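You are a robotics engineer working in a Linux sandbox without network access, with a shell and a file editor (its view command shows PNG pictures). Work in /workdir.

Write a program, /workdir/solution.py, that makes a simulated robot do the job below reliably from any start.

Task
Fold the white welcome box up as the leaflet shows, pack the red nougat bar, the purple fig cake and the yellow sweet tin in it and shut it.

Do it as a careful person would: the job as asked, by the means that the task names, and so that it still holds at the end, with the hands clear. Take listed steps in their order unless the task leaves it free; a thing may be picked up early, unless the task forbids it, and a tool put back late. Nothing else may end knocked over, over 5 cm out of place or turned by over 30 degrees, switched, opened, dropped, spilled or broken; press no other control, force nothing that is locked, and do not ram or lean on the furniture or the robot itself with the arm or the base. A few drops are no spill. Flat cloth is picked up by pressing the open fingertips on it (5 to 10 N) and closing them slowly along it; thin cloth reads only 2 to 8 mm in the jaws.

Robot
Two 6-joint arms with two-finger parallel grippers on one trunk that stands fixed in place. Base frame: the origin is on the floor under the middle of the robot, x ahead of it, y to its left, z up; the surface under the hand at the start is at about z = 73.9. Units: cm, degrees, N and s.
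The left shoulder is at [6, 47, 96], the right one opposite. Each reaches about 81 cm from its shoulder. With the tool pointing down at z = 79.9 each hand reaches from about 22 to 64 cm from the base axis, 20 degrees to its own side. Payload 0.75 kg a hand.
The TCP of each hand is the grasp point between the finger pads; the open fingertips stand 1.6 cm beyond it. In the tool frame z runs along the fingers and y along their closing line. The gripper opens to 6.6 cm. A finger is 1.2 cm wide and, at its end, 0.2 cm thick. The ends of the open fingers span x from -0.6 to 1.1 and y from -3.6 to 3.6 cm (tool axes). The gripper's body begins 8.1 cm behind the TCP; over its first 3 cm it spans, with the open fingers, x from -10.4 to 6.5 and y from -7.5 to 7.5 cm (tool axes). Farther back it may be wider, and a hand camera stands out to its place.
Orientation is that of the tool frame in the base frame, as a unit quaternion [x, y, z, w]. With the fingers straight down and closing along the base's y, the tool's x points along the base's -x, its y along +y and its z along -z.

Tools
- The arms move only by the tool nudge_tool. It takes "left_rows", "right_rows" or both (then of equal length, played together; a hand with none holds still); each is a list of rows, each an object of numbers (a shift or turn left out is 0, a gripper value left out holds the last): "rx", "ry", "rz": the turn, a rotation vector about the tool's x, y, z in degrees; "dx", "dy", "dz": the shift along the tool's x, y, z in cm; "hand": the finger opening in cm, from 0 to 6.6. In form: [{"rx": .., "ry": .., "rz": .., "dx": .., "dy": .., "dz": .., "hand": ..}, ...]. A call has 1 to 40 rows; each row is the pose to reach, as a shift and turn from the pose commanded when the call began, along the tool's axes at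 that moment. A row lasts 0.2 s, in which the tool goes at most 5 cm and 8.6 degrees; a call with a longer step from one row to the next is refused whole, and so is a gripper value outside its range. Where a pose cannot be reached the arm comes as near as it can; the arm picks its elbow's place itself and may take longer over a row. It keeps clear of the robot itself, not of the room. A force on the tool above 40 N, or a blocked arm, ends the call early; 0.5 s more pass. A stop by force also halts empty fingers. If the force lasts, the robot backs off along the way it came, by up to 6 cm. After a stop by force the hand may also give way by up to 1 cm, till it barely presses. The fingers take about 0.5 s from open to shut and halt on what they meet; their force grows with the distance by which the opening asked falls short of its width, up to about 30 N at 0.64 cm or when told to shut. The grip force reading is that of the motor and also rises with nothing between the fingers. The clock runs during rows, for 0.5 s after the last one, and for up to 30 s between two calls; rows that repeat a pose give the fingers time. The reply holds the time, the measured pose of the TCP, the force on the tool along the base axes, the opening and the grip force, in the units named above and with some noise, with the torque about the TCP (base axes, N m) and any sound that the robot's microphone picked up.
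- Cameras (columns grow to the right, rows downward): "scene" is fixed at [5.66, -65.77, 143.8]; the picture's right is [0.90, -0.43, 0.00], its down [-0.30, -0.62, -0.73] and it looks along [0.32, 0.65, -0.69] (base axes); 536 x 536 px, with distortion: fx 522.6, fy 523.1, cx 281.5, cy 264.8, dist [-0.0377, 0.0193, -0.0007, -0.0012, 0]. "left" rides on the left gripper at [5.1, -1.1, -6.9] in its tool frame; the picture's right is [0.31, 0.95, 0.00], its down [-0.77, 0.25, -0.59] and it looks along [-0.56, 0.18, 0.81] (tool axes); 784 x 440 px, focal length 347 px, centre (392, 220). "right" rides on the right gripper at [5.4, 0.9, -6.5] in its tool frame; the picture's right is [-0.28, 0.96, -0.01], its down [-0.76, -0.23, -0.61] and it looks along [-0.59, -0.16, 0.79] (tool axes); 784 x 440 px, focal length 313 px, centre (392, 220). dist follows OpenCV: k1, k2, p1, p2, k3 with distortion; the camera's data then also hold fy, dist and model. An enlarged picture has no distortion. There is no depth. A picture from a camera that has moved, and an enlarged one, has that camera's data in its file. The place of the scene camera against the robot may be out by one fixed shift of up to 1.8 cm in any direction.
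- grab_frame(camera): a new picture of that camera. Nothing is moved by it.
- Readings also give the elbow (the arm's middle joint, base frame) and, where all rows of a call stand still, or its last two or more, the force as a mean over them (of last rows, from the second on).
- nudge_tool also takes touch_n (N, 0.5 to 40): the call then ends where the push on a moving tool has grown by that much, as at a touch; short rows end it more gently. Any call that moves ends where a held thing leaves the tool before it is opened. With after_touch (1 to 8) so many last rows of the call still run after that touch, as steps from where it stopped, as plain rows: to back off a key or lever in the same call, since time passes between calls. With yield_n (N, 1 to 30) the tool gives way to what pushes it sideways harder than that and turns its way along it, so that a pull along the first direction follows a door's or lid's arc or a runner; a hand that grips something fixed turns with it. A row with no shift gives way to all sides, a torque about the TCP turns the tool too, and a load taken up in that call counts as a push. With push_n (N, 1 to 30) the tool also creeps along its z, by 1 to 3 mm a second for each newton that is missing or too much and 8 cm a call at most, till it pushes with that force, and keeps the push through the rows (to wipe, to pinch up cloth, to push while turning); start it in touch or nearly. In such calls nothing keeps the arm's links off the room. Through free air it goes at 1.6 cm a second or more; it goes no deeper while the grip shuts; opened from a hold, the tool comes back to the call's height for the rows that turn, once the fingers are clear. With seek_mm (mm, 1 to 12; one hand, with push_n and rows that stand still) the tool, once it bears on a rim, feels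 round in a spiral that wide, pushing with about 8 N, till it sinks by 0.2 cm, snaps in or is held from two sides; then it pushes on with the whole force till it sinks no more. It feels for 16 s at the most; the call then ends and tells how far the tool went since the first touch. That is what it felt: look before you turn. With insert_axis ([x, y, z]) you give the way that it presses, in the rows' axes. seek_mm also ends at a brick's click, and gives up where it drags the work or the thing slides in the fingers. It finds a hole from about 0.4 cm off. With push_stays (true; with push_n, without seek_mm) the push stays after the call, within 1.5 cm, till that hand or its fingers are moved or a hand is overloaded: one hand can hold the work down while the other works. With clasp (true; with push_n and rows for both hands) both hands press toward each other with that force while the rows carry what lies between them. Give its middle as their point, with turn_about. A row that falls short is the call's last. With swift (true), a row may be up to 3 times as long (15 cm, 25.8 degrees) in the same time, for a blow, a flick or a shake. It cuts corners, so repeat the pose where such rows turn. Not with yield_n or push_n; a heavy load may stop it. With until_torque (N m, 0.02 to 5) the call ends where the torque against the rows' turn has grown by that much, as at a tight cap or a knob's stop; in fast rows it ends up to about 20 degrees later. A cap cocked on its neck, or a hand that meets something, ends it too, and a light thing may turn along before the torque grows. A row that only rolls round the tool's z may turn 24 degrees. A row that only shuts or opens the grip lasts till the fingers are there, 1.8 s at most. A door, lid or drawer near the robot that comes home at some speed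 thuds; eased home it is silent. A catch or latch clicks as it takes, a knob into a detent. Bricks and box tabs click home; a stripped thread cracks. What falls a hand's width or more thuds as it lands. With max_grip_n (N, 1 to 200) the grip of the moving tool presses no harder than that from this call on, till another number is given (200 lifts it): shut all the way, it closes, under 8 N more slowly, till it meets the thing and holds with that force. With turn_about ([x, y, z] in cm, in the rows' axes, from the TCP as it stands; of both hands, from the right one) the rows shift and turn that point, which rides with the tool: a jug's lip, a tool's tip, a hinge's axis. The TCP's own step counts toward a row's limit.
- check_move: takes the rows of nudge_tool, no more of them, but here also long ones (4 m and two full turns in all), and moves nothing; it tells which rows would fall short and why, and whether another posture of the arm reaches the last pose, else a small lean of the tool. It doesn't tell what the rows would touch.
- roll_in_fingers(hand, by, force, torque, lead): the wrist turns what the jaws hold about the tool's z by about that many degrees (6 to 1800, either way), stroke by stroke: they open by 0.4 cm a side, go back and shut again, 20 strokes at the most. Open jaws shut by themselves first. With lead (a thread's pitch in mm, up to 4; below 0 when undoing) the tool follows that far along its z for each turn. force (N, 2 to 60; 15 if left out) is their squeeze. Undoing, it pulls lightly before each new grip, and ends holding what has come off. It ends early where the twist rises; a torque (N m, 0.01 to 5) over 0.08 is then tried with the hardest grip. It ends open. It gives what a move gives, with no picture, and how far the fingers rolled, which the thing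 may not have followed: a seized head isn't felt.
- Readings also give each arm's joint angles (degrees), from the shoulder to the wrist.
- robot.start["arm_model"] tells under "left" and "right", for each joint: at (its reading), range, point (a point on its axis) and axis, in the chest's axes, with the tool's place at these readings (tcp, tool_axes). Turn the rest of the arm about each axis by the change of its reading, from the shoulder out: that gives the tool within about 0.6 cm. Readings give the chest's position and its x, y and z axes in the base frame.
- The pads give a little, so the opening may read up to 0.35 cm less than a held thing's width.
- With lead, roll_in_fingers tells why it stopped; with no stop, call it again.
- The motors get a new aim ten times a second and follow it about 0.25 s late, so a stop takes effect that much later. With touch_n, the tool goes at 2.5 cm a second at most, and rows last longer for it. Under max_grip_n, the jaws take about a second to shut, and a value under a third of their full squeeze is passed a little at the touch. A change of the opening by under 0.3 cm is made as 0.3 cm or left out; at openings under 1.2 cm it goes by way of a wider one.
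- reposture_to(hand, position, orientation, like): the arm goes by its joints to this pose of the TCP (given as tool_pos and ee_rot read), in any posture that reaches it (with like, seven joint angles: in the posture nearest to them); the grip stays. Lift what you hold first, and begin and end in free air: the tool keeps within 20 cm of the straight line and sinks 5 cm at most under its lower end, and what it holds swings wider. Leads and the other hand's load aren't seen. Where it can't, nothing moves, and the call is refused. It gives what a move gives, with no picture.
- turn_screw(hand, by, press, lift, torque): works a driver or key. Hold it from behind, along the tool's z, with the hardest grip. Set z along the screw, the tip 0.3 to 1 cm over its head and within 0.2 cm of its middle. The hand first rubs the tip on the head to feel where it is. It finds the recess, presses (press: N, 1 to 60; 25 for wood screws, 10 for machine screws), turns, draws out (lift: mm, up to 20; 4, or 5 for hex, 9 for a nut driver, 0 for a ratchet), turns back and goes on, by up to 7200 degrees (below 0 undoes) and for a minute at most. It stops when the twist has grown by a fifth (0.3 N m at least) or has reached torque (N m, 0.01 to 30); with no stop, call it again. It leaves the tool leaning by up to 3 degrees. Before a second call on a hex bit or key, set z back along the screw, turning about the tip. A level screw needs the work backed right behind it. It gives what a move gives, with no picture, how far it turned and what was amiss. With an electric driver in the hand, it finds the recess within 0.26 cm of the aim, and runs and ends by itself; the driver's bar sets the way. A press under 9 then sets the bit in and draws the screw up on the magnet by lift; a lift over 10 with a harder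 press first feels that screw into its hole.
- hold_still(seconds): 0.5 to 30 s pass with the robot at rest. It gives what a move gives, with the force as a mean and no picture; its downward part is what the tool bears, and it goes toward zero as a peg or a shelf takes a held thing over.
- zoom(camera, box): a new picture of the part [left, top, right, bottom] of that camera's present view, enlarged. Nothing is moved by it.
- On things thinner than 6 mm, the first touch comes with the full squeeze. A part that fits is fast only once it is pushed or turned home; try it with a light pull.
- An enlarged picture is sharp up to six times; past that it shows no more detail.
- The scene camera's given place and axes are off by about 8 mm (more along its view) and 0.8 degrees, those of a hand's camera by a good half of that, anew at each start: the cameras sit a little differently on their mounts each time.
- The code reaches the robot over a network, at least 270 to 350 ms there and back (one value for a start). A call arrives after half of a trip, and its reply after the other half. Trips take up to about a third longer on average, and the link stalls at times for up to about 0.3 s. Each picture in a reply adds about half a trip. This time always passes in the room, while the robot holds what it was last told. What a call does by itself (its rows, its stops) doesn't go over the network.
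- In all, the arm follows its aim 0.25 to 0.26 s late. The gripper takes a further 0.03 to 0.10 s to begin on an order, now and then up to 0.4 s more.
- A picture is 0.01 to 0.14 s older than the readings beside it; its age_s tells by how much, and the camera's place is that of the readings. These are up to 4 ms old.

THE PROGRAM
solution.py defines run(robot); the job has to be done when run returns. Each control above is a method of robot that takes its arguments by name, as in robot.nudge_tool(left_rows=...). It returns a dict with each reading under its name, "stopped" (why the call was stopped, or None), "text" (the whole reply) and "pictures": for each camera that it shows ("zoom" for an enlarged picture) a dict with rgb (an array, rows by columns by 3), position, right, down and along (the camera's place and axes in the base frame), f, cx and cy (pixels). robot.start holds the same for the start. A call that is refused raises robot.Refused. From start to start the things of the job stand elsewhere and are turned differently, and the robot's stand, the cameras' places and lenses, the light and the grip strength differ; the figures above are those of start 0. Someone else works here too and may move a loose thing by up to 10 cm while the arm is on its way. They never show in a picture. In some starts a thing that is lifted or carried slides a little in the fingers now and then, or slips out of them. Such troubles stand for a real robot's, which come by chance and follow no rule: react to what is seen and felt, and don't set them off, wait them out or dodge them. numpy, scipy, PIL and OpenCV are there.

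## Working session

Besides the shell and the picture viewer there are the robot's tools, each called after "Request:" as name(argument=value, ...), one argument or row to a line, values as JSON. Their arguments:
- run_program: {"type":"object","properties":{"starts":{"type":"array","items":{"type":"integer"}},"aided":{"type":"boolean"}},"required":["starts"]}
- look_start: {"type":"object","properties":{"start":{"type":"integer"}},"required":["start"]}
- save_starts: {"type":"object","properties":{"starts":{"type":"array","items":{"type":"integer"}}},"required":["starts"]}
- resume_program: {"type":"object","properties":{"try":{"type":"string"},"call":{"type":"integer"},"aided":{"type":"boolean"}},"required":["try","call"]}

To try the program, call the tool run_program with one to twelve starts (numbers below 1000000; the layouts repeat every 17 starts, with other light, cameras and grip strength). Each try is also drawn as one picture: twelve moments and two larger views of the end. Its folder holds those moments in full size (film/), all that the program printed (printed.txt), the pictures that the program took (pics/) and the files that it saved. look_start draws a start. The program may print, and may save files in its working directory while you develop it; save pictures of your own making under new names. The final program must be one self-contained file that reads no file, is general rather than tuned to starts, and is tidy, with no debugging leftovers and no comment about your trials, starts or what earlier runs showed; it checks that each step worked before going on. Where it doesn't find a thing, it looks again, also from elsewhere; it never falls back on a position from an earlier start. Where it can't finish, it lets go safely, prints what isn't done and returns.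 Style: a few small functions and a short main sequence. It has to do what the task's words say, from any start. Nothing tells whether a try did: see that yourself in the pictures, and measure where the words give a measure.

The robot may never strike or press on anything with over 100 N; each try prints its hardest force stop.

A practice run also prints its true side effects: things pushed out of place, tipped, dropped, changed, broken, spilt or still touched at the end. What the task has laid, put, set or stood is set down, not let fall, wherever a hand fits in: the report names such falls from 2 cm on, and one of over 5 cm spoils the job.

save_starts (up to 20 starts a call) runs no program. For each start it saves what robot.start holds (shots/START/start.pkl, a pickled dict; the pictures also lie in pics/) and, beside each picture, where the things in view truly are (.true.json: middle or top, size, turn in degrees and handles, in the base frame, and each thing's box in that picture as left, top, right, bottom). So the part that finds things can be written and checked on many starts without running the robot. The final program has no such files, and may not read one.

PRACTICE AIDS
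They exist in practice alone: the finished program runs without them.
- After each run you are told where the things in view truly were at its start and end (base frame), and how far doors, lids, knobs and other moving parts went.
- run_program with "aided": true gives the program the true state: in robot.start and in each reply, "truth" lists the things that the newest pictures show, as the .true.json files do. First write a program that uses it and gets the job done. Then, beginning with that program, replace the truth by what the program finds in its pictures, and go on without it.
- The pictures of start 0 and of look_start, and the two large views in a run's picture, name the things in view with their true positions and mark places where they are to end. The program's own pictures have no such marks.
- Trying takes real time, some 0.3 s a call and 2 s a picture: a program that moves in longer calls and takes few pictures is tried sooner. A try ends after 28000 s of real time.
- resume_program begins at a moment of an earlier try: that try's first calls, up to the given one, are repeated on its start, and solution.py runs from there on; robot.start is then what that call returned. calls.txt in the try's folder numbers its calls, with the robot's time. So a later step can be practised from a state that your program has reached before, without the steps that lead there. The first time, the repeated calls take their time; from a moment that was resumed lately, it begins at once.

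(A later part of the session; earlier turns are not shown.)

View /workdir/my/m.png

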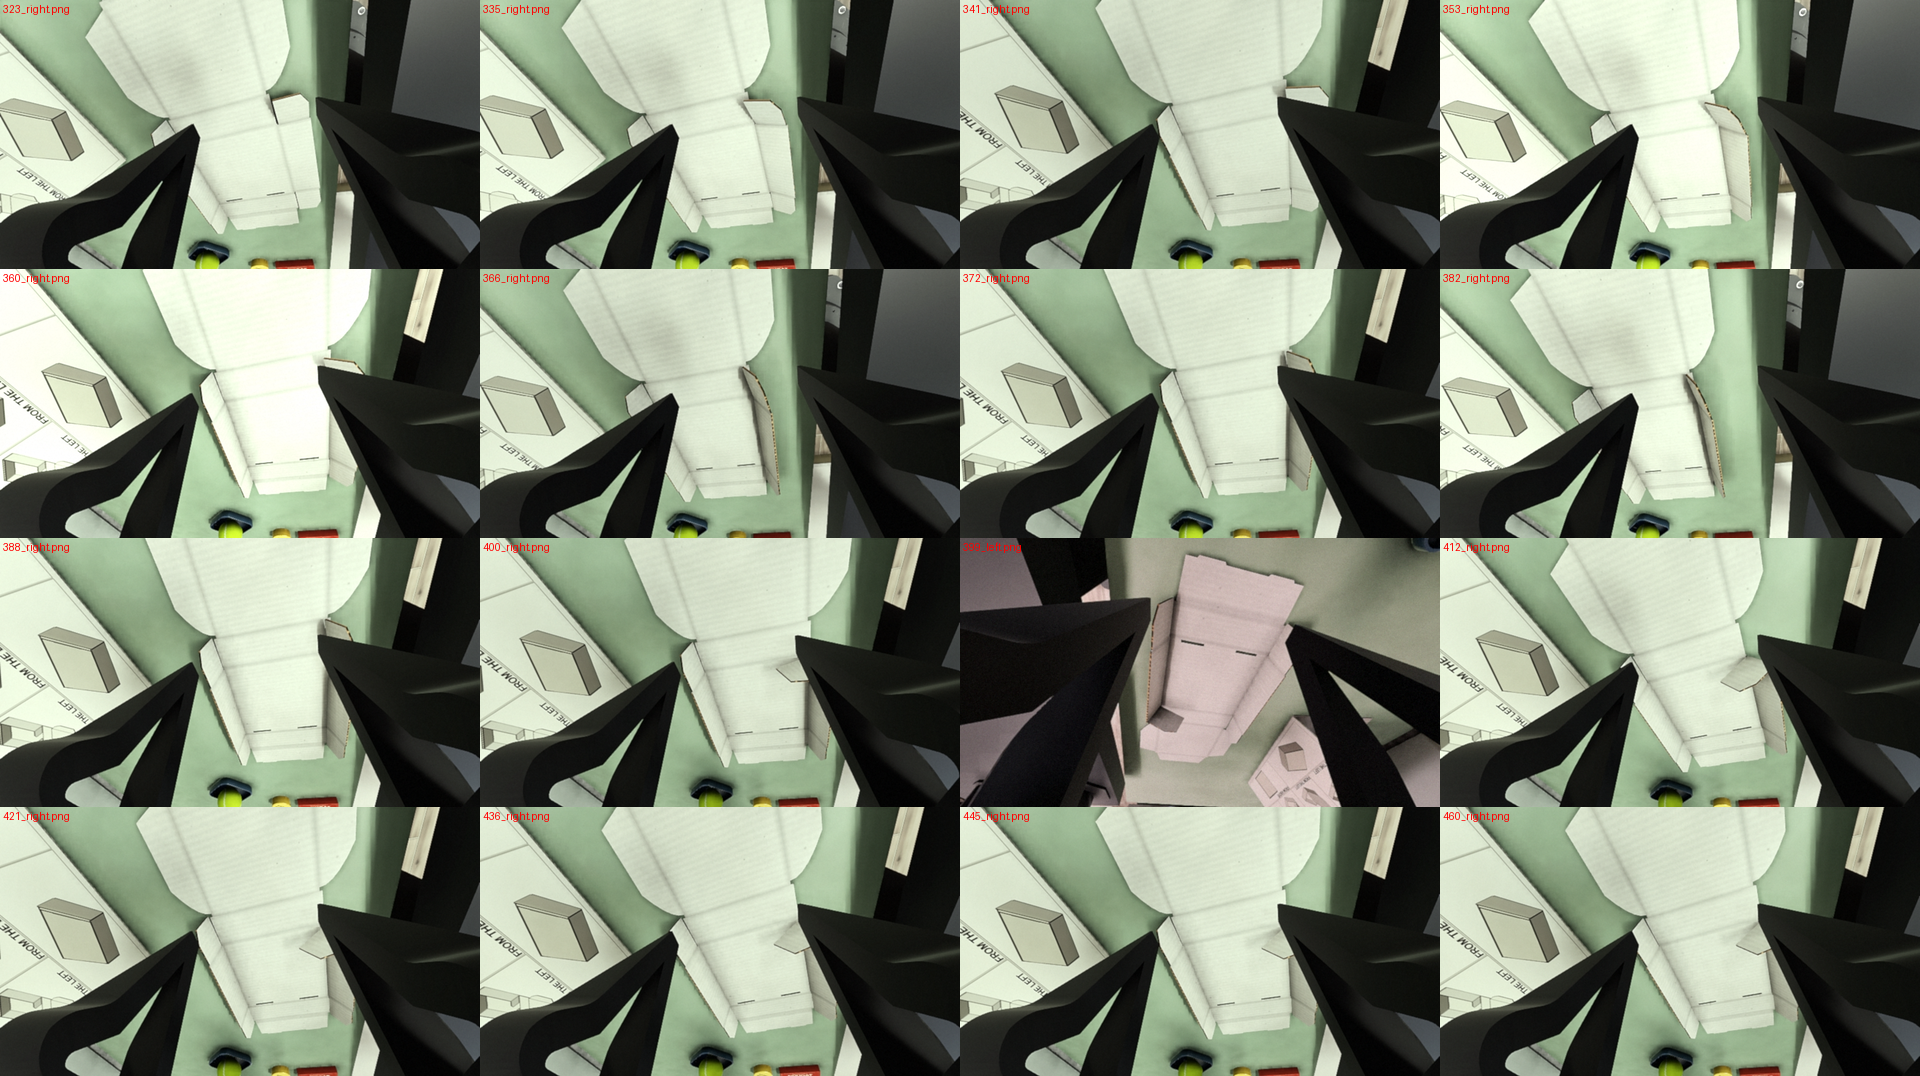

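```bash
cd /workdir && sed -n 335,385p runs/100_start641/calls.txt | tr '\n' ';'; echo; cat my/rp.py; cat my/eh.py; cat my/dev.py
```

```text
335 845.8 s nudge_tool;336 848.9 s nudge_tool;337 849.2 s grab_frame;338 854.5 s nudge_tool;339 856.5 s nudge_tool;340 859.8 s nudge_tool;341 862.3 s nudge_tool;342 867.1 s nudge_tool;343 869.7 s nudge_tool;344 873.5 s nudge_tool;345 876.3 s nudge_tool;346 879.9 s nudge_tool;347 880.2 s grab_frame;348 880.7 s grab_frame;349 885.3 s nudge_tool;350 887.4 s nudge_tool;351 890.7 s nudge_tool;352 893.6 s nudge_tool;353 898.5 s nudge_tool;354 901.1 s nudge_tool;355 905.0 s nudge_tool;356 907.8 s nudge_tool;357 911.3 s nudge_tool;358 911.6 s grab_frame;359 912.1 s grab_frame;360 916.8 s nudge_tool;361 918.8 s nudge_tool;362 921.9 s nudge_tool;363 923.9 s nudge_tool;364 928.2 s nudge_tool;365 929.7 s nudge_tool;366 932.3 s nudge_tool;367 935.3 s nudge_tool;368 935.6 s grab_frame;369 936.1 s grab_frame;370 940.6 s nudge_tool;371 942.6 s nudge_tool;372 945.9 s nudge_tool;373 948.3 s nudge_tool;374 953.5 s nudge_tool;375 954.6 s reposture_to;376 955.7 s reposture_to;377 957.8 s nudge_tool;378 961.6 s nudge_tool;379 964.5 s nudge_tool;380 967.8 s nudge_tool;381 968.1 s grab_frame;382 968.6 s grab_frame;383 973.2 s nudge_tool;384 975.2 s nudge_tool;385 978.3 s nudge_tool;
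"""rp.py RUNDIR START LASTPIC : rebuild (rig, box) of an unaided try from its pictures -> RUNDIR/ck_re.pkl"""
import sys,os,inspect
exec(open('/workdir/my/env.py').read())
DRY=True; d,start,last=sys.argv[1:4]
S=pickle.load(open(f'shots/{start}/start.pkl','rb'))
files=[f for f in sorted(_g.glob(f'/workdir/{d}/pics/*.png')) if '/000_' not in f and int(f.split('/')[-1][:3])<=int(last)]
class Done(BaseException): pass
class R:
    start=S; Refused=KeyError
    def grab_frame(s,camera):
        f=files.pop(0); assert camera in f,(f,camera); return {'pictures':{camera:loadpic(f)}}
def send(rig,rows,options={}):
    if not files: raise Done(next(f.frame.f_locals['box'] for f in inspect.stack() if isinstance(f.frame.f_locals.get('box'),Box)))
    rig.reply=S
    for h in rows:
        a=rig.arms[h]; a.q=a.goal; a.grip=rows[h][-1][1]; a.width=max(a.grip,.2)
        sw=[f.frame.f_locals['sweet'] for f in inspect.stack() if f.function=='move_sweet']
        if sw: a.width=max(a.width,sw[0].width)
Rig.send=send; Rig.anchor=lambda *a:None; keep=lambda *a:None; SPY.truth=None; SPY.n=0; SPY.t=0; SPY.scene=S['pictures']['scene']
seen=lambda box,share,loose:print('see',round(share,2),box.T[:3,3],{n:round(box.folds[n]) for n in loose})
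log=lambda *a:None if str(a[0])[0]=='~' else print(*a)
rig=Rig(R())
try:
    box=get_ready(rig)
    for _,f in STEPS: f(rig,box)
except Done as e:
    rig.robot=SPY; os.chdir(d); rig.reply=None
    for a in rig.arms.values(): a.tip[2]+=.12
    checkpoint('re',(rig,e.args[0]))
def skip(rig,robot,n):
    """the next n moves have been made already"""
    real=Rig.send; left=[n]
    def send(rig,rows,options={}):
        for h in rows:
            a=rig.arms[h]; a.q=a.goal; a.command,a.grip=rows[h][-1]; a.anchored=True
        left[0]-=1
        if not left[0]:
            Rig.send=real; rig.read({'stopped':None,**robot.start})
    Rig.send=send
def state(rig,box,tag):
    a=rig.arms['right']; T=inv(box.T)@a.tip_pose(); p=peek(rig,'right','side+','back ear+','back'); b=things().get('white welcome box',{})
    log(tag,p,b.get('centre'),b.get('tilt'),'tips',apply(T,[0,a.width/2,0]),apply(T,[0,-a.width/2,0]),a.width,rig.reply['right_contact_force'])
def rolled(robot):
    rig,box=restore(); rig.arms['left'].anchored=True
    skip(rig,robot,3)
    name,along,length,facing,press,pull='side+',-10.6,5,-1,16,.2
    arm, C, R = rig.arms['right'], box.crease(name, along), aim([0, 0, -1], [0, facing, 0])
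    reach, top, back, least = length, 52, .9, 0
    def key(tilt, grip, force, z=HALF):
        return pinch(C, R, tilt, back, grip or back + reach - 0.3 * (tilt / 50) ** 2, grip or least, force, z, pull)
    wide = min(back + reach + 0.7, OPEN)
    rig.travel('right', [key(tilt, wide, 0, 1).T for tilt in (0, top / 2, top)], wide, box.level(8))
    rig.move(speed=0.3, right=[key(-1.5, wide, force) for force in (0, 5, press)])
    rig.move(rest=0,right=[key(tilt, 0, press) for tilt in [-1.5] * 7 + [*np.linspace(0, top, 9)[1:]]])
    return rig,box,arm,key,top,C,R
# ---- development harness
import sys, pickle, base64, time, zlib, traceback
np.set_printoptions(precision=2,suppress=True,linewidth=220)
TRUE_NAMES={'front wall':'front','wall top':'top','inner wall':'inner','back wall':'back','lid':'lid','lid flap':'flap','left side':'side+','right side':'side-','left front ear':'front ear+','right front ear':'front ear-','left back ear':'back ear+','right back ear':'back ear-','left lid wing':'wing+','right lid wing':'wing-'}
def log(*a):
    with open('log.txt','a') as f: print(*a,file=f)
class Spy:
    def __init__(s,robot,n=0): s._r=robot; s.n=n; s.start=robot.start; s.Refused=robot.Refused; s.truth=robot.start.get('truth'); s.scene=robot.start.get('pictures',{}).get('scene'); s.t=0
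    def __getattr__(s,k):
        def f(**kw):
            r=getattr(s._r,k)(**kw); s.n+=1; s.truth=r.get('truth',s.truth); s.t=r.get('time',s.t)
            for x in r.get('truth') or []:
                if x['name'] in ('tennis ball','blue trinket dish','box leaflet'):
                    c,n=THINGS.get(x['name'],(x['centre'],0))
                    if norm(np.subtract(c,x['centre']))>.25: log('   !! MOVED',x['name'],n,c,s.n,x['centre'])
                    THINGS[x['name']]=x['centre'],s.n
            if k=='nudge_tool':
                fr=sys._getframe(1); names=[]
                while fr:
                    if fr.f_code.co_name not in ('play','send','move','stroke','repeat'): names.append('%s:%d'%(fr.f_code.co_name,fr.f_lineno-fr.f_code.co_firstlineno))
                    fr=fr.f_back
                with open('forces.txt','a') as o: print(s.n,'<'.join(names[:2]),*r['left_contact_force'],*r['right_contact_force'],file=o)
            for l in r['text'].split('\n'):
                if any(w in l for w in ('sound','heard','click','thud','stopped')): log('   !!',s.n,l[:200])
            return r
        return f
def truth(quiet=False):
    if not SPY.truth: return {}
    t={x['name'][18:]:x for x in SPY.truth if x['name'].startswith('white')}; b=t.get('',{})
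    f={TRUE_NAMES[n]:x['now'] for n,x in t.items() if n in TRUE_NAMES}
    if not quiet: log('   TRUTH #%d %.0fs'%(SPY.n,SPY.t),b.get('centre'),wrap(b.get('yaw',180)-180),b.get('tilt'),' '.join('%s=%.0f'%(n.replace(' ear','E'),f[n]) for n in NAMES if abs(f.get(n,0))>0.9))
    return f
def show(rig,B=np.eye(4),hands=HANDS):
    for h in hands:
        a=rig.arms[h]; T=inv(B)@a.tip_pose(); log('  ',h[0],'tip',T[:3,3],'err',(T-inv(B)@a.tip_pose(a.goal))[:3,3],'F',rig.reply[h+'_contact_force'],'w',a.width,'q',np.round(a.q).astype(int))
def zoom(p,half=16):
    c=SPY.scene; d=np.asarray(p)-c['position']; z=d@c['along']
    u=c['cx']+c['f']*(d@c['right'])/z; v=c['cy']+c['f']*(d@c['down'])/z; k=c['f']*half/z
    return SPY.zoom(camera='scene',box=[int(max(0,u-k)),int(max(0,v-k)),int(min(536,u+k)),int(min(536,v+k))])
class _P(pickle.Pickler):
    def persistent_id(s,o):
        if o is SPY: return 'SPY'
        if isinstance(o,type) and globals().get(o.__name__) is o and o.__module__==Rig.__module__: return o.__name__
class _U(pickle.Unpickler):
    def persistent_load(s,k): return globals()[k]
def checkpoint(name,state):
    with open(f'ck_{name}.pkl','wb') as f: _P(f).dump((SPY.n,{k:v for k,v in SPY.scene.items() if k!='rgb'},state))
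    log('CHECKPOINT',name,'call',SPY.n,'time',SPY.t)
def restore():
    import io
    S=SPY.start
    def miss(c):
        A=c[2][0].arms
        if 'left_tool_pos' in S: return sum(norm(a.tool[:3,3]-S[h+'_tool_pos']) for h,a in A.items())
        return sum(norm(A[h].tool@A[h].mount-camera_pose(p)) for h,p in S['pictures'].items() if h in A)
    SPY.n,SPY.scene,state=min((_U(io.BytesIO(zlib.decompress(base64.b64decode(c)))).load() for c in CK),key=miss); log('restored',SPY.n); return state
def run(robot):
    global SPY
    SPY=Spy(robot)
    try: main(SPY)
    except Exception: log(traceback.format_exc()[-900:])
def keep(hand,picture,T):
    with open('views.txt','a') as f: print(SPY.n,hand,picture['f'],*picture['position'],*T[:3].ravel(),file=f)
DRY=False; PEEK=True; THINGS={}
def things():
    return {x['name']:x for x in SPY.truth or []}
def peek(rig,hand,*names):
    if DRY or not SPY.truth or not PEEK: return ''
    rig.view(hand); t=truth(1)
    return ' '.join('%s=%.0f'%(n.replace(' ear','E'),t[n]) for n in names if n in t)
def seen(box,share,loose):
    t=truth(1); b=things().get('white welcome box'); f=sys._getframe(1).f_locals
    if not f['far']:
        with open('tracks.pkl','ab') as o: pickle.dump((SPY.n,len(f['views']),f['before'],f['groups'],t,b),o)
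    log('  see #%d %.2f'%(SPY.n,share),box.T[:2,3],'%.1f'%rotvec(box.T)[2],'err %s'%np.round(box.T[:2,3]-b['centre'][:2],1) if b else '',
        ' '.join('%s=%.0f%s'%(n.replace(' ear','E'),box.folds[n],'/%.0f'%t[n] if n in t and abs(t[n]-box.folds[n])>2 else '') for n in box.folds if n in loose or abs(t.get(n,box.folds[n])-box.folds[n])>6))
def residuals(sv):
    for h,arm in sv.rig.arms.items():
        r=[]
        for a,q,place,camera,_ in sv.views:
            if a is arm and place==len(sv.places)-1:
                A=sv.blank@camera@inv(arm.mount)@pose(p=arm.tip); B=arm.tip_pose(q); r.append([*(A-B)[:3,3],norm(rotvec(inv(A)@B))])
        if r: log('resid',h,len(r),np.sqrt(np.mean(np.square(r),0)),arm.errors[:6])
def stages(robot,first,last):
    if first==0: rig=Rig(robot); box=get_ready(rig); checkpoint(0,(rig,box)); first=1
    else: rig,box=restore()
    for i in range(first,last+1):
        STEPS[i-1][1](rig,box); checkpoint(i,(rig,box))
def servo(a):
    if not DRY:
        with open('servo.txt','a') as f: print(SPY.n,int(a.name=='right'),*np.round(np.r_[a.goal,a.q-a.goal,a.direction,(a.tip_pose()-a.target)[:3,3]],3),file=f)
def rejoin(robot,rig,n,hands=HANDS):
    """take up the arms' state after a resume at call n"""
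    SPY.n=n; rig.read({'stopped':None,**robot.start})
    for h in hands:
        a=rig.arms[h]; a.grip=a.width; a.anchored=False; rig.anchor({a:a.aim_at(a.q,np.zeros(3))})
def st(rig,box,tag='',names=('front','top','inner','side+','side-','front ear+','front ear-','back ear+','back ear-'),hand='left'):
    if DRY: return
    o=[]
    for h,a in rig.arms.items(): o+=[h[0],(inv(box.T)@(a.tip_pose()-a.target))[:3,3],np.round(rig.reply[h+'_contact_force']).astype(int),a.width]
    p=peek(rig,hand,*names); b=things().get('white welcome box',{})
    log(tag,p,b.get('centre'),wrap(b.get('yaw',180)-180),*o)
```

```bash
cd /workdir && cat src/b_arm.py; sed -n 1,112p src/c_box.py
```

```text
# ---------------------------------------------------------------- arms

UPPER_ARM, FOREARM, WRIST_TO_TCP = np.array([5.955, 0, 30]), 30., 19.974
LINK_TO_TOOL = np.array([[0, 0, 1.], [0, 1, 0], [-1, 0, 0]])
TIP = np.array([0.25, 0, 1.6])                  # middle of the fingertips in the tool frame
OPEN = 6.6
COMPLIANCE = np.array([1.0, 0.2, 0.22, 0.7, 1.3, 4.])       # degrees per N m, joint by joint
HAND_CORNERS = [(x, side * y, z) for x, y, z in ((-2.4, 7.5, -9), (1.4, 7.5, -9), (-2.4, 7.5, -11.3), (1.4, 7.5, -11.3),
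                                                 (-11, 3.2, -11), (6.5, 2.3, -7.5), (6.5, 2.3, -11.5)) for side in (-1, 1)]


def clears_trunk(T):
    """Whether a low hand keeps off the robot's own stand."""
    return apply(T, HAND_CORNERS)[:, 0].min() > 18.3


def chain(q):
    """Joint axes, points on them and the tool pose, all relative to the shoulder."""
    upper = rot(z=q[0]) @ rot(y=q[1])
    fore = upper @ rot(y=q[2] - 90) @ rot(x=q[3])
    hand = fore @ rot(y=q[4]) @ rot(x=q[5])
    elbow = upper @ UPPER_ARM
    wrist = elbow + FOREARM * fore[:, 0]
    axes = np.array([UP, upper[:, 1], upper[:, 1], fore[:, 0], fore[:, 1], hand[:, 0]])
    points = np.array([0 * UP, 0 * UP, elbow, wrist, wrist, wrist])
    return axes, points, pose(hand @ LINK_TO_TOOL, wrist + WRIST_TO_TCP * hand[:, 0])


def other_wrist(q):
    """The joint angles that give the same pose with the wrist bent the other way."""
    return np.r_[q[:3], wrap(q[3] + 180), -q[4], wrap(q[5] + 180)]


def solve_joints(T, near=np.zeros(6)):
    """Elbow-up joint angles for a tool pose relative to the shoulder."""
    w = T[:3, 3] - WRIST_TO_TCP * T[:3, 2]
    a, b, d = norm(UPPER_ARM), FOREARM, norm(w)
    crank = atan2(UPPER_ARM[0], UPPER_ARM[2])
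    waist = atan2(w[1], w[0])
    shoulder = acos(w[2] / d) - acos((a * a + d * d - b * b) / (2 * a * d)) - crank
    elbow = 180 - acos((a * a + b * b - d * d) / (2 * a * b)) + crank
    M = (rot(z=waist) @ rot(y=shoulder + elbow - 90)).T @ T[:3, :3] @ LINK_TO_TOOL.T
    q = np.array([waist, shoulder, elbow, atan2(M[1, 0], -M[2, 0]), acos(M[0, 0]), atan2(M[0, 1], M[0, 2])])
    return q if abs(wrap(q[3] - near[3])) <= 90 else other_wrist(q)


def servo_offsets(q, push):
    """What to add to an aim against weight and a wanted push, and the joints' dead bands."""
    axes, points, tool = chain(q)
    elbow, wrist = points[2], points[3]

    def torque(at, force, joints):
        return np.sum(np.cross(at - points, force) * axes, 1) * (np.arange(6) < joints) / 100

    weight = (torque(0.68 * elbow, -7.75 * UP, 2) + torque(0.38 * elbow + 0.62 * wrist, -7.15 * UP, 3)
              + torque(wrist + tool[:3, :3] @ [-1, 0, 8.5], -8.35 * UP, 6))
    load = torque(apply(tool, TIP), push, 6)
    sag = weight * [0, 0.139, 0.135, 0.5, 0.4, 0]
    band = np.array([0.03, 0.105 * abs(weight[1] - load[1]), 0.36, 0.15, 0.15, 0.05])
    return COMPLIANCE * load - sag, band


class Key:
    """A key frame of a hand: fingertip pose, opening, force to press with, cm per row and, if set, the joints."""

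    def __init__(self, T, grip=None, push=(0, 0, 0), speed=None, q=None):
        self.T, self.grip, self.push, self.speed, self.q = T, grip, np.asarray(push, float), speed, q


class Arm:
    """One arm: its readings, its calibration and the pose last commanded."""

    def __init__(self, name, start):
        model = start['arm_model'][name]
        self.name = name
        self.shoulder = np.round(np.add(start['chest position'], model['point'][1]), 1)
        self.limits = np.delete(model['range'], 2, 0)
        self.errors = np.zeros(15)              # joint zeros, shoulder shift, tool turn and shift
        self.tip = TIP.copy()
        self.read(start)
        self.mount = inv(self.tool) @ camera_pose(start['pictures'][name])
        self.command, self.anchored, self.direction = self.tool, False, np.zeros(6)
        self.goal, self.grip, self.push = self.q, self.width, np.zeros(3)

    def read(self, reply):
        self.tool = pose(Rotation.from_quat(reply[self.name + '_ee_rot']).as_matrix(),
                         reply[self.name + '_tool_pos'])
        roll = reply[self.name + '_joint angles'][4] * (-1 if self.name == 'left' else 1)      # the left reads mirrored
        self.q = solve_joints(shifted(self.tool, -self.shoulder), [0, 0, 0, roll])
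        self.width = reply[self.name + '_grip_width']

    def true_tool(self, q, errors=None):
        e = self.errors if errors is None else errors
        return shifted(chain(q + e[:6])[2] @ twist(e[9:]), self.shoulder + e[6:9])

    def tip_pose(self, q=None):
        return self.true_tool(self.q if q is None else q) @ pose(p=self.tip)

    def camera(self):
        return self.true_tool(self.q) @ self.mount

    @property
    def target(self):
        return self.tip_pose(self.goal)

    @property
    def lag(self):
        return (self.tip_pose() - self.target)[:3, 3]

    def joints_for(self, T, near=np.zeros(6)):
        e = self.errors
        tool = shifted(T @ pose(p=-self.tip) @ inv(twist(e[9:])), -self.shoulder - e[6:9])
        return solve_joints(tool, near) - e[:6]

    def room(self, q):
        """How far the joints are from their limits and the arm from being stretched out."""
        return min((q - self.limits[:, 0]).min(), (self.limits[:, 1] - q).min(), q[2] - 14)

    def posture_for(self, poses):
        """The joint angles at the first pose from which the arm follows the others best, and the room left."""
        def room(q):
            least = 12 if q[4] > 0 else 7        # a wrist bent downward is preferred
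            for T in poses:
                q = self.joints_for(T, q)
                least = min(least, self.room(q) + np.sign(q[4]) / 10)
            return least

        q = self.joints_for(poses[0])
        return max(((k, room(k)) for k in (q, other_wrist(q))), key=lambda option: option[1])

    def reaches(self, *poses):
        return self.posture_for(poses)[1] > 4

    def way(self, state, key, n):
        """n rows of (joints, push, opening) from such a state to a key frame."""
        (q, push, grip), start, rows = state, self.tip_pose(state[0]), []
        for t in np.arange(1, n + 1) / n:
            T = blend(start, key.T, t)
            if key.q is None:
                q = self.joints_for(T, q)
            else:
                q = self.slide_to(state[0] + t * (key.q - state[0]), T[:3, 3])
            rows.append((q, push + t * (key.push - push), grip if key.grip is None else grip + t * (key.grip - grip)))
        return rows

    def slide_to(self, q, point):
        """Bring the fingertips to a point with the wrist held stiff."""
        for _ in range(4):
            axes, points, tool = chain(q)
            J = np.radians(np.cross(axes[:3], tool[:3, 3] - points[:3])).T
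            q = q + np.r_[np.linalg.solve(J.T @ J + 1e-3 * np.eye(3), J.T @ (point - self.tip_pose(q)[:3, 3])), 0, 0, 0]
        return q

    def rows_needed(self, state, key, speed):
        probe = [state[0]] + [q for q, _, _ in self.way(state, key, 4)]
        steps = [(inv(self.tip_pose(a)) @ self.tip_pose(b), abs(b - a).max()) for a, b in zip(probe, probe[1:])]
        return int(0.99 + 4 * max(max(norm(D[:3, 3]) / speed, norm(rotvec(D)) / min(7, 2 + 3 * speed), turn / 12, 0.1)
                                  for D, turn in steps))

    def aim_at(self, q, push):
        """The pose to command so that the soft joints come to rest at q."""
        self.direction = np.clip(self.direction + (q - self.goal) / 0.1, -1, 1)
        self.goal, self.push = q, push
        offset, band = servo_offsets(q, push)
        return shifted(chain(q + offset + band * self.direction)[2], self.shoulder)


class Rig:
    """Both arms and the cameras."""

    def __init__(self, robot):
        self.robot, self.clicks, self.carrying = robot, 0, False
        self.arms = {h: Arm(h, robot.start) for h in HANDS}
        self.anchor({arm: arm.tool for arm in self.arms.values()})

    def read(self, reply):
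        """Take a reply in.  After a stop, or a pose out of reach, an arm is only known to aim near where it is."""
        self.reply = reply  # DEV
        self.clicks += ''.join(re.findall('heard.*', reply['text'])).count('click')
        for arm in self.arms.values():
            arm.read(reply)
            if reply['stopped'] or any(key.startswith(arm.name + ' hand out of reach') for key in reply):
                if not reply['stopped']: log('   !! out of reach', SPY.n, arm.name, [v for k, v in reply.items() if 'out of reach' in k])  # DEV
                arm.command, arm.anchored = arm.tool, False

    def anchor(self, aims):
        """Command poses outright where needed, so that later shifts count from known ones."""
        for arm, T in 3 * list(aims.items()):
            if not arm.anchored:
                with suppress(self.robot.Refused):
                    reply = self.robot.reposture_to(hand=arm.name, position=T[:3, 3].tolist(),
                                                    orientation=Rotation.from_matrix(T[:3, :3]).as_quat().tolist())
                    arm.command, arm.anchored = T, True
                    self.read(reply)

    def view(self, hand):
        arm, picture = self.arms[hand], self.robot.grab_frame(camera=hand)['pictures'][hand]
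        arm.q = solve_joints(shifted(camera_pose(picture) @ inv(arm.mount), -arm.shoulder), arm.q)
        keep(hand, picture, arm.camera())  # DEV
        return View(picture, arm.camera())

    def move(self, speed=2., rest=1, options={}, **keys):
        """Take the fingertips through key frames in straight lines, the hands in step."""
        keys = {h: [k if isinstance(k, Key) else Key(k) for k in (ks if isinstance(ks, list) else [ks])]
                for h, ks in keys.items()}
        plan = {h: [(self.arms[h].goal, self.arms[h].push, self.arms[h].grip)] for h in keys}
        for i in range(max(map(len, keys.values()))):
            now = {h: ks[min(i, len(ks) - 1)] for h, ks in keys.items()}
            n = max(self.arms[h].rows_needed(plan[h][-1], key, key.speed or speed) for h, key in now.items())
            for h, key in now.items():
                plan[h] += self.arms[h].way(plan[h][-1], key, n)
        for h in keys:
            if min(self.arms[h].room(q) for q, _, _ in plan[h][1:]) < 1.5:
                raise Stopped(f'the {h} arm cannot reach a pose')
        self.send({h: [(self.arms[h].aim_at(q, push), grip) for q, push, grip in rows[1:] + rows[-1:] * rest]
                   for h, rows in plan.items()}, options)

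    def travel(self, hand, poses, grip, height):
        """Go up to a height, across and down to the first of some poses, in a posture that suits them all."""
        arm = self.arms[hand]
        start, end = (shifted(T, max(height - T[2, 3], 0) * UP) for T in (arm.target, poses[0]))
        q = arm.posture_for([end, blend(end, poses[0], 0.5), *poses])[0]
        self.move(**{hand: [start, Key(end, grip, speed=4, q=q), poses[0]]})
        servo(arm)  # DEV
        if norm(arm.lag) > 0.7:
            arm.anchored = False
            self.anchor({arm: arm.command for arm in self.arms.values()})

    def send(self, rows, options={}):
        """Play rows of (commanded pose, opening)."""
        hands, played, last = list(rows), [], [self.arms[h].command for h in rows]
        for row in zip(*rows.values()):
            steps = [inv(A) @ B for A, (B, _) in zip(last, row)]
            n = 1 + int(max(max(norm(D[:3, 3]) / 4.9, norm(rotvec(D)) / 7.8) for D in steps))
            played += [[(blend(A, B, (i + 1) / n), grip) for A, (B, grip) in zip(last, row)] for i in range(n)]
            last = [T for T, _ in row]
        while played:
            played = played[self.play(hands, played[:40], options):]

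    def play(self, hands, rows, options):
        """One call with as many of the rows as fit into it; returns how many of them are done."""
        arms, call = [self.arms[h] for h in hands], {h + '_rows': [] for h in hands}
        for row in rows:
            steps = [inv(arm.command) @ T for arm, (T, _) in zip(arms, row)]
            if max(norm(rotvec(D)) for D in steps) > 80:
                break
            for h, D, (_, grip) in zip(hands, steps, row):
                values = map(float, [*D[:3, 3], *rotvec(D), np.clip(grip, 0, OPEN)])
                call[h + '_rows'].append(dict(zip(('dx', 'dy', 'dz', 'rx', 'ry', 'rz', 'hand'), values)))
        reply = self.robot.nudge_tool(**call, **options)
        reason, done = reply['stopped'], len(call[hands[0] + '_rows'])
        if reason and (self.carrying or 'left the tool' not in reason):
            self.read(reply)
            self.anchor({arm: arm.aim_at(arm.q, np.zeros(3)) for arm in self.arms.values()})
            raise Stopped(reason)
        done = int((re.findall(r'row (\d+)', reason or '') + [done])[0])
        for arm, (T, grip) in zip(arms, rows[done - 1]):
            arm.command, arm.grip = T, grip
        aims = {arm: arm.command for arm in self.arms.values()}
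        self.read(reply)
        self.anchor({arm: T if reason or arm.anchored else arm.aim_at(arm.q, np.zeros(3)) for arm, T in aims.items()})
        return done


# ---------------------------------------------------------------- the box
# Box frame: origin in the middle of the floor's card, y toward the front wall, z up.
# A name that ends in + or - tells on which side of x = 0 the panel lies.

HALF = 0.15                                     # half the thickness of the card


def cutting_pattern():
    """For each panel of the flat blank: its parent, a point on its crease, the crease's axis, its outline."""
    def both(half):
        return half + [(-x, y) for x, y in half[::-1]]

    panels = {
        'floor': (None, None, None, both([(8.15, -8.65), (8.15, 8.65)])),
        'front': ('floor', (0, 8.65), (1, 0), both([(8.17, 8.65), (8.32, 9.2), (8.32, 13.76)])),
        'top': ('front', (0, 13.76), (1, 0), both([(7.9, 13.76), (7.86, 14.45)])),
        'inner': ('top', (0, 14.45), (1, 0), both([(7.86, 14.45), (7.55, 19.23), (6.2, 19.23), (6.03, 19.54),
                                                   (2.92, 19.54), (2.76, 19.23)])),
        'back': ('floor', (0, -8.65), (-1, 0), both([(8.2, -13.75), (8.2, -8.65)])),
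        'lid': ('back', (0, -13.75), (-1, 0), both([(7.87, -30.05), (7.87, -13.75)])),
        'flap': ('lid', (0, -30.05), (-1, 0), both([(6.13, -34.32), (7.31, -30.05)]))}
    outlines = {
        'side': [(8.15, -8.33), (13.3, -8.33), (13.3, 8.33), (8.15, 8.33)],
        'front ear': [(13.1, 8.33), (13.1, 12.3), (12.1, 14.29), (8.52, 14.29), (8.52, 8.33)],
        'back ear': [(8.53, -8.33), (8.53, -13.99), (12.12, -13.99), (13.12, -11.98), (13.12, -8.33)],
        'wing': [(7.68, -29.3), (7.91, -29.27), (12.11, -27.62), (12.11, -18.94), (11.33, -17.29),
                 (10.44, -16.01), (9.52, -15.02), (8.65, -14.43), (7.68, -14.29)]}
    for s, n in ((1, '+'), (-1, '-')):
        creases = {'side': ('floor', (s * 8.15, 0), (0, -s)), 'front ear': ('side' + n, (0, 8.33), (1, 0)),
                   'back ear': ('side' + n, (0, -8.33), (-1, 0)), 'wing': ('lid', (s * 7.68, 0), (0, -s))}
        for name, outline in outlines.items():
            panels[name + n] = (*creases[name], [(s * x, y) for x, y in outline][::s])
    return panels


PANELS = cutting_pattern()
NAMES = list(PANELS)
SLOTS = [[(x - 1.84, 7.82), (x - 1.84, 8.29), (x + 1.84, 8.29), (x + 1.84, 7.82)] for x in (-4.5, 4.5)]


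def panel_frames(folds):
    """The poses that take each panel from the flat blank to its place, given the creases' angles."""
    frames = {'floor': np.eye(4)}
    for name, (parent, point, axis, _) in list(PANELS.items())[1:]:
        R, p = rot(*folds.get(name, 0) * np.array(axis)), np.array([*point, 0.])
        frames[name] = frames[parent] @ pose(R, p - R @ p)
    return np.array([frames[name] for name in NAMES])


def within_outline(outline, points):
    A = np.array(outline)
    B, x, y = np.roll(A, -1, 0), points[:, :1], points[:, 1:2]
    slope = (B[:, 0] - A[:, 0]) / (B[:, 1] - A[:, 1] + 1e-12)
    return (((A[:, 1] > y) != (B[:, 1] > y)) & (x < A[:, 0] + slope * (y - A[:, 1]))).sum(1) % 2 == 1


def panel_edges(spacing=0.3):
    """Points on the edges of both faces: their panels, whether on a crease, places, tangents and outward normals."""
    found = []
    loops = [(i, PANELS[name][3]) for i, name in enumerate(NAMES)] + [(0, slot) for slot in SLOTS]
    for panel, loop in loops:
        for a, b in zip(np.array(loop), np.roll(loop, -1, 0)):
            n, (tx, ty) = round(norm(b - a) / spacing), unit(b - a)
            points = a + np.outer((np.arange(n) + 0.5) / max(n, 1), b - a)
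            beyond = points + 0.08 * np.array([ty, -tx])
            creased = np.any([within_outline(p[3], beyond) for p in PANELS.values()], 0) & (loop not in SLOTS)
            found += [(panel, creased[i], *points[i], z, tx, ty, 0, ty, -tx, 0)
                      for i in range(n) for z in (HALF, -HALF) if i % 2 or not creased[i]]
    found = np.array(found)
    return found[:, 0].astype(int), found[:, 1] > 0, found[:, 2:5], found[:, 5:8], found[:, 8:]


EDGE_PANEL, EDGE_CREASED, EDGE_POINT, EDGE_TANGENT, EDGE_NORMAL = panel_edges()


def edge_points(frames, which=slice(None), offset=0):
    F = frames[EDGE_PANEL[which]]
    return np.einsum('nij,nj->ni', F[:, :3, :3], EDGE_POINT[which] + offset) + F[:, :3, 3]


def edges_in_sight(frames, eye):
    """Indices of the edge points that face the eye and that no panel hides; a crease counts only on the box's outline."""
    points = edge_points(frames, offset=0.4 * EDGE_CREASED[:, None] * EDGE_NORMAL)
    facing = np.sum(frames[EDGE_PANEL, :3, 2] * (eye - points), 1) * np.sign(EDGE_POINT[:, 2])
    which = np.flatnonzero(facing > 0.1 * norm(eye - points, axis=1))
    for i, name in enumerate(NAMES):
        for z in (HALF, -HALF):
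            p, e = apply(inv(frames[i]), points[which]), apply(inv(frames[i]), eye)
            t = (z - p[:, 2]) / (e[2] - p[:, 2] + 1e-9)
            k = np.flatnonzero(((t > 0.002) | EDGE_CREASED[which]) & (t < 1) & (EDGE_PANEL[which] != i))
            which = np.delete(which, k[within_outline(PANELS[name][3], p[k] + t[k, None] * (e - p[k]))])
    return which


class Box:
    """Where the box is believed to be and how far its creases are folded."""

    def __init__(self, T):
        self.T, self.folds = T, dict.fromkeys(NAMES[1:], 0.)

    def level(self, z):
        return self.T[2, 3] + z

    def panel(self, name, folds={}):
        return self.T @ panel_frames({**self.folds, **folds})[NAMES.index(name)]

    def crease(self, name, along, folds={}):
        """A frame on a panel's crease, x pointing along the panel as it lay flat."""
        parent, point, (x, y), _ = PANELS[name]
        return self.panel(parent, folds) @ pose(rot(z=atan2(x, -y)), [*(point + along * np.abs([x, y])), 0])
```

Request:
save_starts(
  starts=[641,635],
)

```text
shots/641: start.pkl, pics/000_scene.true.json, pics/000_right.true.json, pics/000_left.true.json
shots/635: start.pkl, pics/000_scene.true.json, pics/000_right.true.json, pics/000_left.true.json
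```

```bash
cd /workdir && time python3 my/rp.py runs/100_start641 641 460 2>&1 | tail -50
```

```text
resid right 9 [0.17 0.12 0.09 0.55] [-0.19  0.09  0.25 -1.84 -1.6   0.19]
see 0.99 [ 33.2  -14.01  74.64] {}
prise back ear+ [0. 0. 0.] w 0.2 0.0 
see 0.93 [ 32.69 -13.76  74.64] {'side+': 0, 'back ear+': 22}
see 0.93 [ 33.56 -13.44  74.64] {}
prise side+ [0. 0. 0.] w 0.2 0.0 
see 0.89 [ 32.63 -13.87  74.64] {'side+': 22, 'back ear+': 24}
prise side+ [0. 0. 0.] w 4.633668791598799 0.0 
see 0.84 [ 32.19 -14.28  74.64] {'side+': 40, 'back ear+': 24}
see 0.93 [ 34.22 -12.88  74.64] {}
over side+ 135  1.3315117493361366 [0.2, 0.1, -0.6]
see 0.85 [ 32.09 -13.34  74.64] {'side+': 67, 'back ear+': 11}
see 0.93 [ 34.27 -12.84  74.64] {}
over side+ 150  1.9861164050176083 [0.2, 0.1, -0.6]
see 0.88 [ 33.33 -13.02  74.64] {'side+': 76, 'back ear+': -3}
see 0.93 [37.58 -9.93 74.64] {}
prise back ear- [0. 0. 0.] w 0.2 0.0 
see 0.87 [37.76 -9.53 74.64] {'side-': 0, 'back ear-': 23}
prise side- [0. 0. 0.] w 0.2 0.0 
see 0.94 [38.56 -9.78 74.64] {'side-': 25, 'back ear-': 24}
see 0.93 [ 37.51 -10.16  74.64] {}
prise side- [0. 0. 0.] w 4.5097169733836395 0.0 
see 0.91 [ 38.23 -10.4   74.64] {'side-': 44, 'back ear-': 24}
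see 0.9 [ 36.96 -11.2   74.64] {}
over side- 135  1.4783522273352865 [0.2, 0.1, -0.6]
see 0.86 [ 38.19 -11.28  74.64] {'side-': 67, 'back ear-': 10}
see 0.87 [ 37.12 -11.25  74.64] {}
over side- 150  2.000394470865068 [0.2, 0.1, -0.6]
see 0.64 [ 41.17 -10.87  74.64] {'side-': 94, 'back ear-': 6}
see 0.72 [ 37.13 -10.79  74.64] {}
tuck back ear-  1.090707846144419 0.0
see 0.7 [ 37.16 -10.43  74.64] {'back ear-': 42}
tuck back ear-  1.090707846144419 0.0
see 0.84 [ 39.4  -10.    74.64] {'back ear-': 0}
see 0.79 [37.29 -9.97 74.64] {}
tuck back ear-  1.090707846144419 0.0
see 0.82 [ 37.84 -10.02  74.64] {'back ear-': 13}
see 0.75 [ 37.15 -10.13  74.64] {}
tuck back ear-  1.090707846144419 0.0
see 0.86 [ 37.54 -10.11  74.64] {'back ear-': 0}
Traceback (most recent call last):
  File "/workdir/my/rp.py", line 25, in <module>
    for _,f in STEPS: f(rig,box)
                      ~^^^^^^^^^
  File "/workdir/solution.py", line 1084, in fold_ears
  File "/workdir/solution.py", line 1079, in fold_ear
    width = backed * min((behind - apply(panel(90), point)[1]) / cos(tilt), OPEN)
    ^^^^^^^^^^^^^^^^^^^^^^^^^^^^^^^^^^^^^^^^^^^^^^^^^^^^^^^^^
  File "/workdir/solution.py", line 841, in repeat
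Failed: an ear does not stay in
real	0m53.548s
user	0m52.271s
sys	0m1.255s
```

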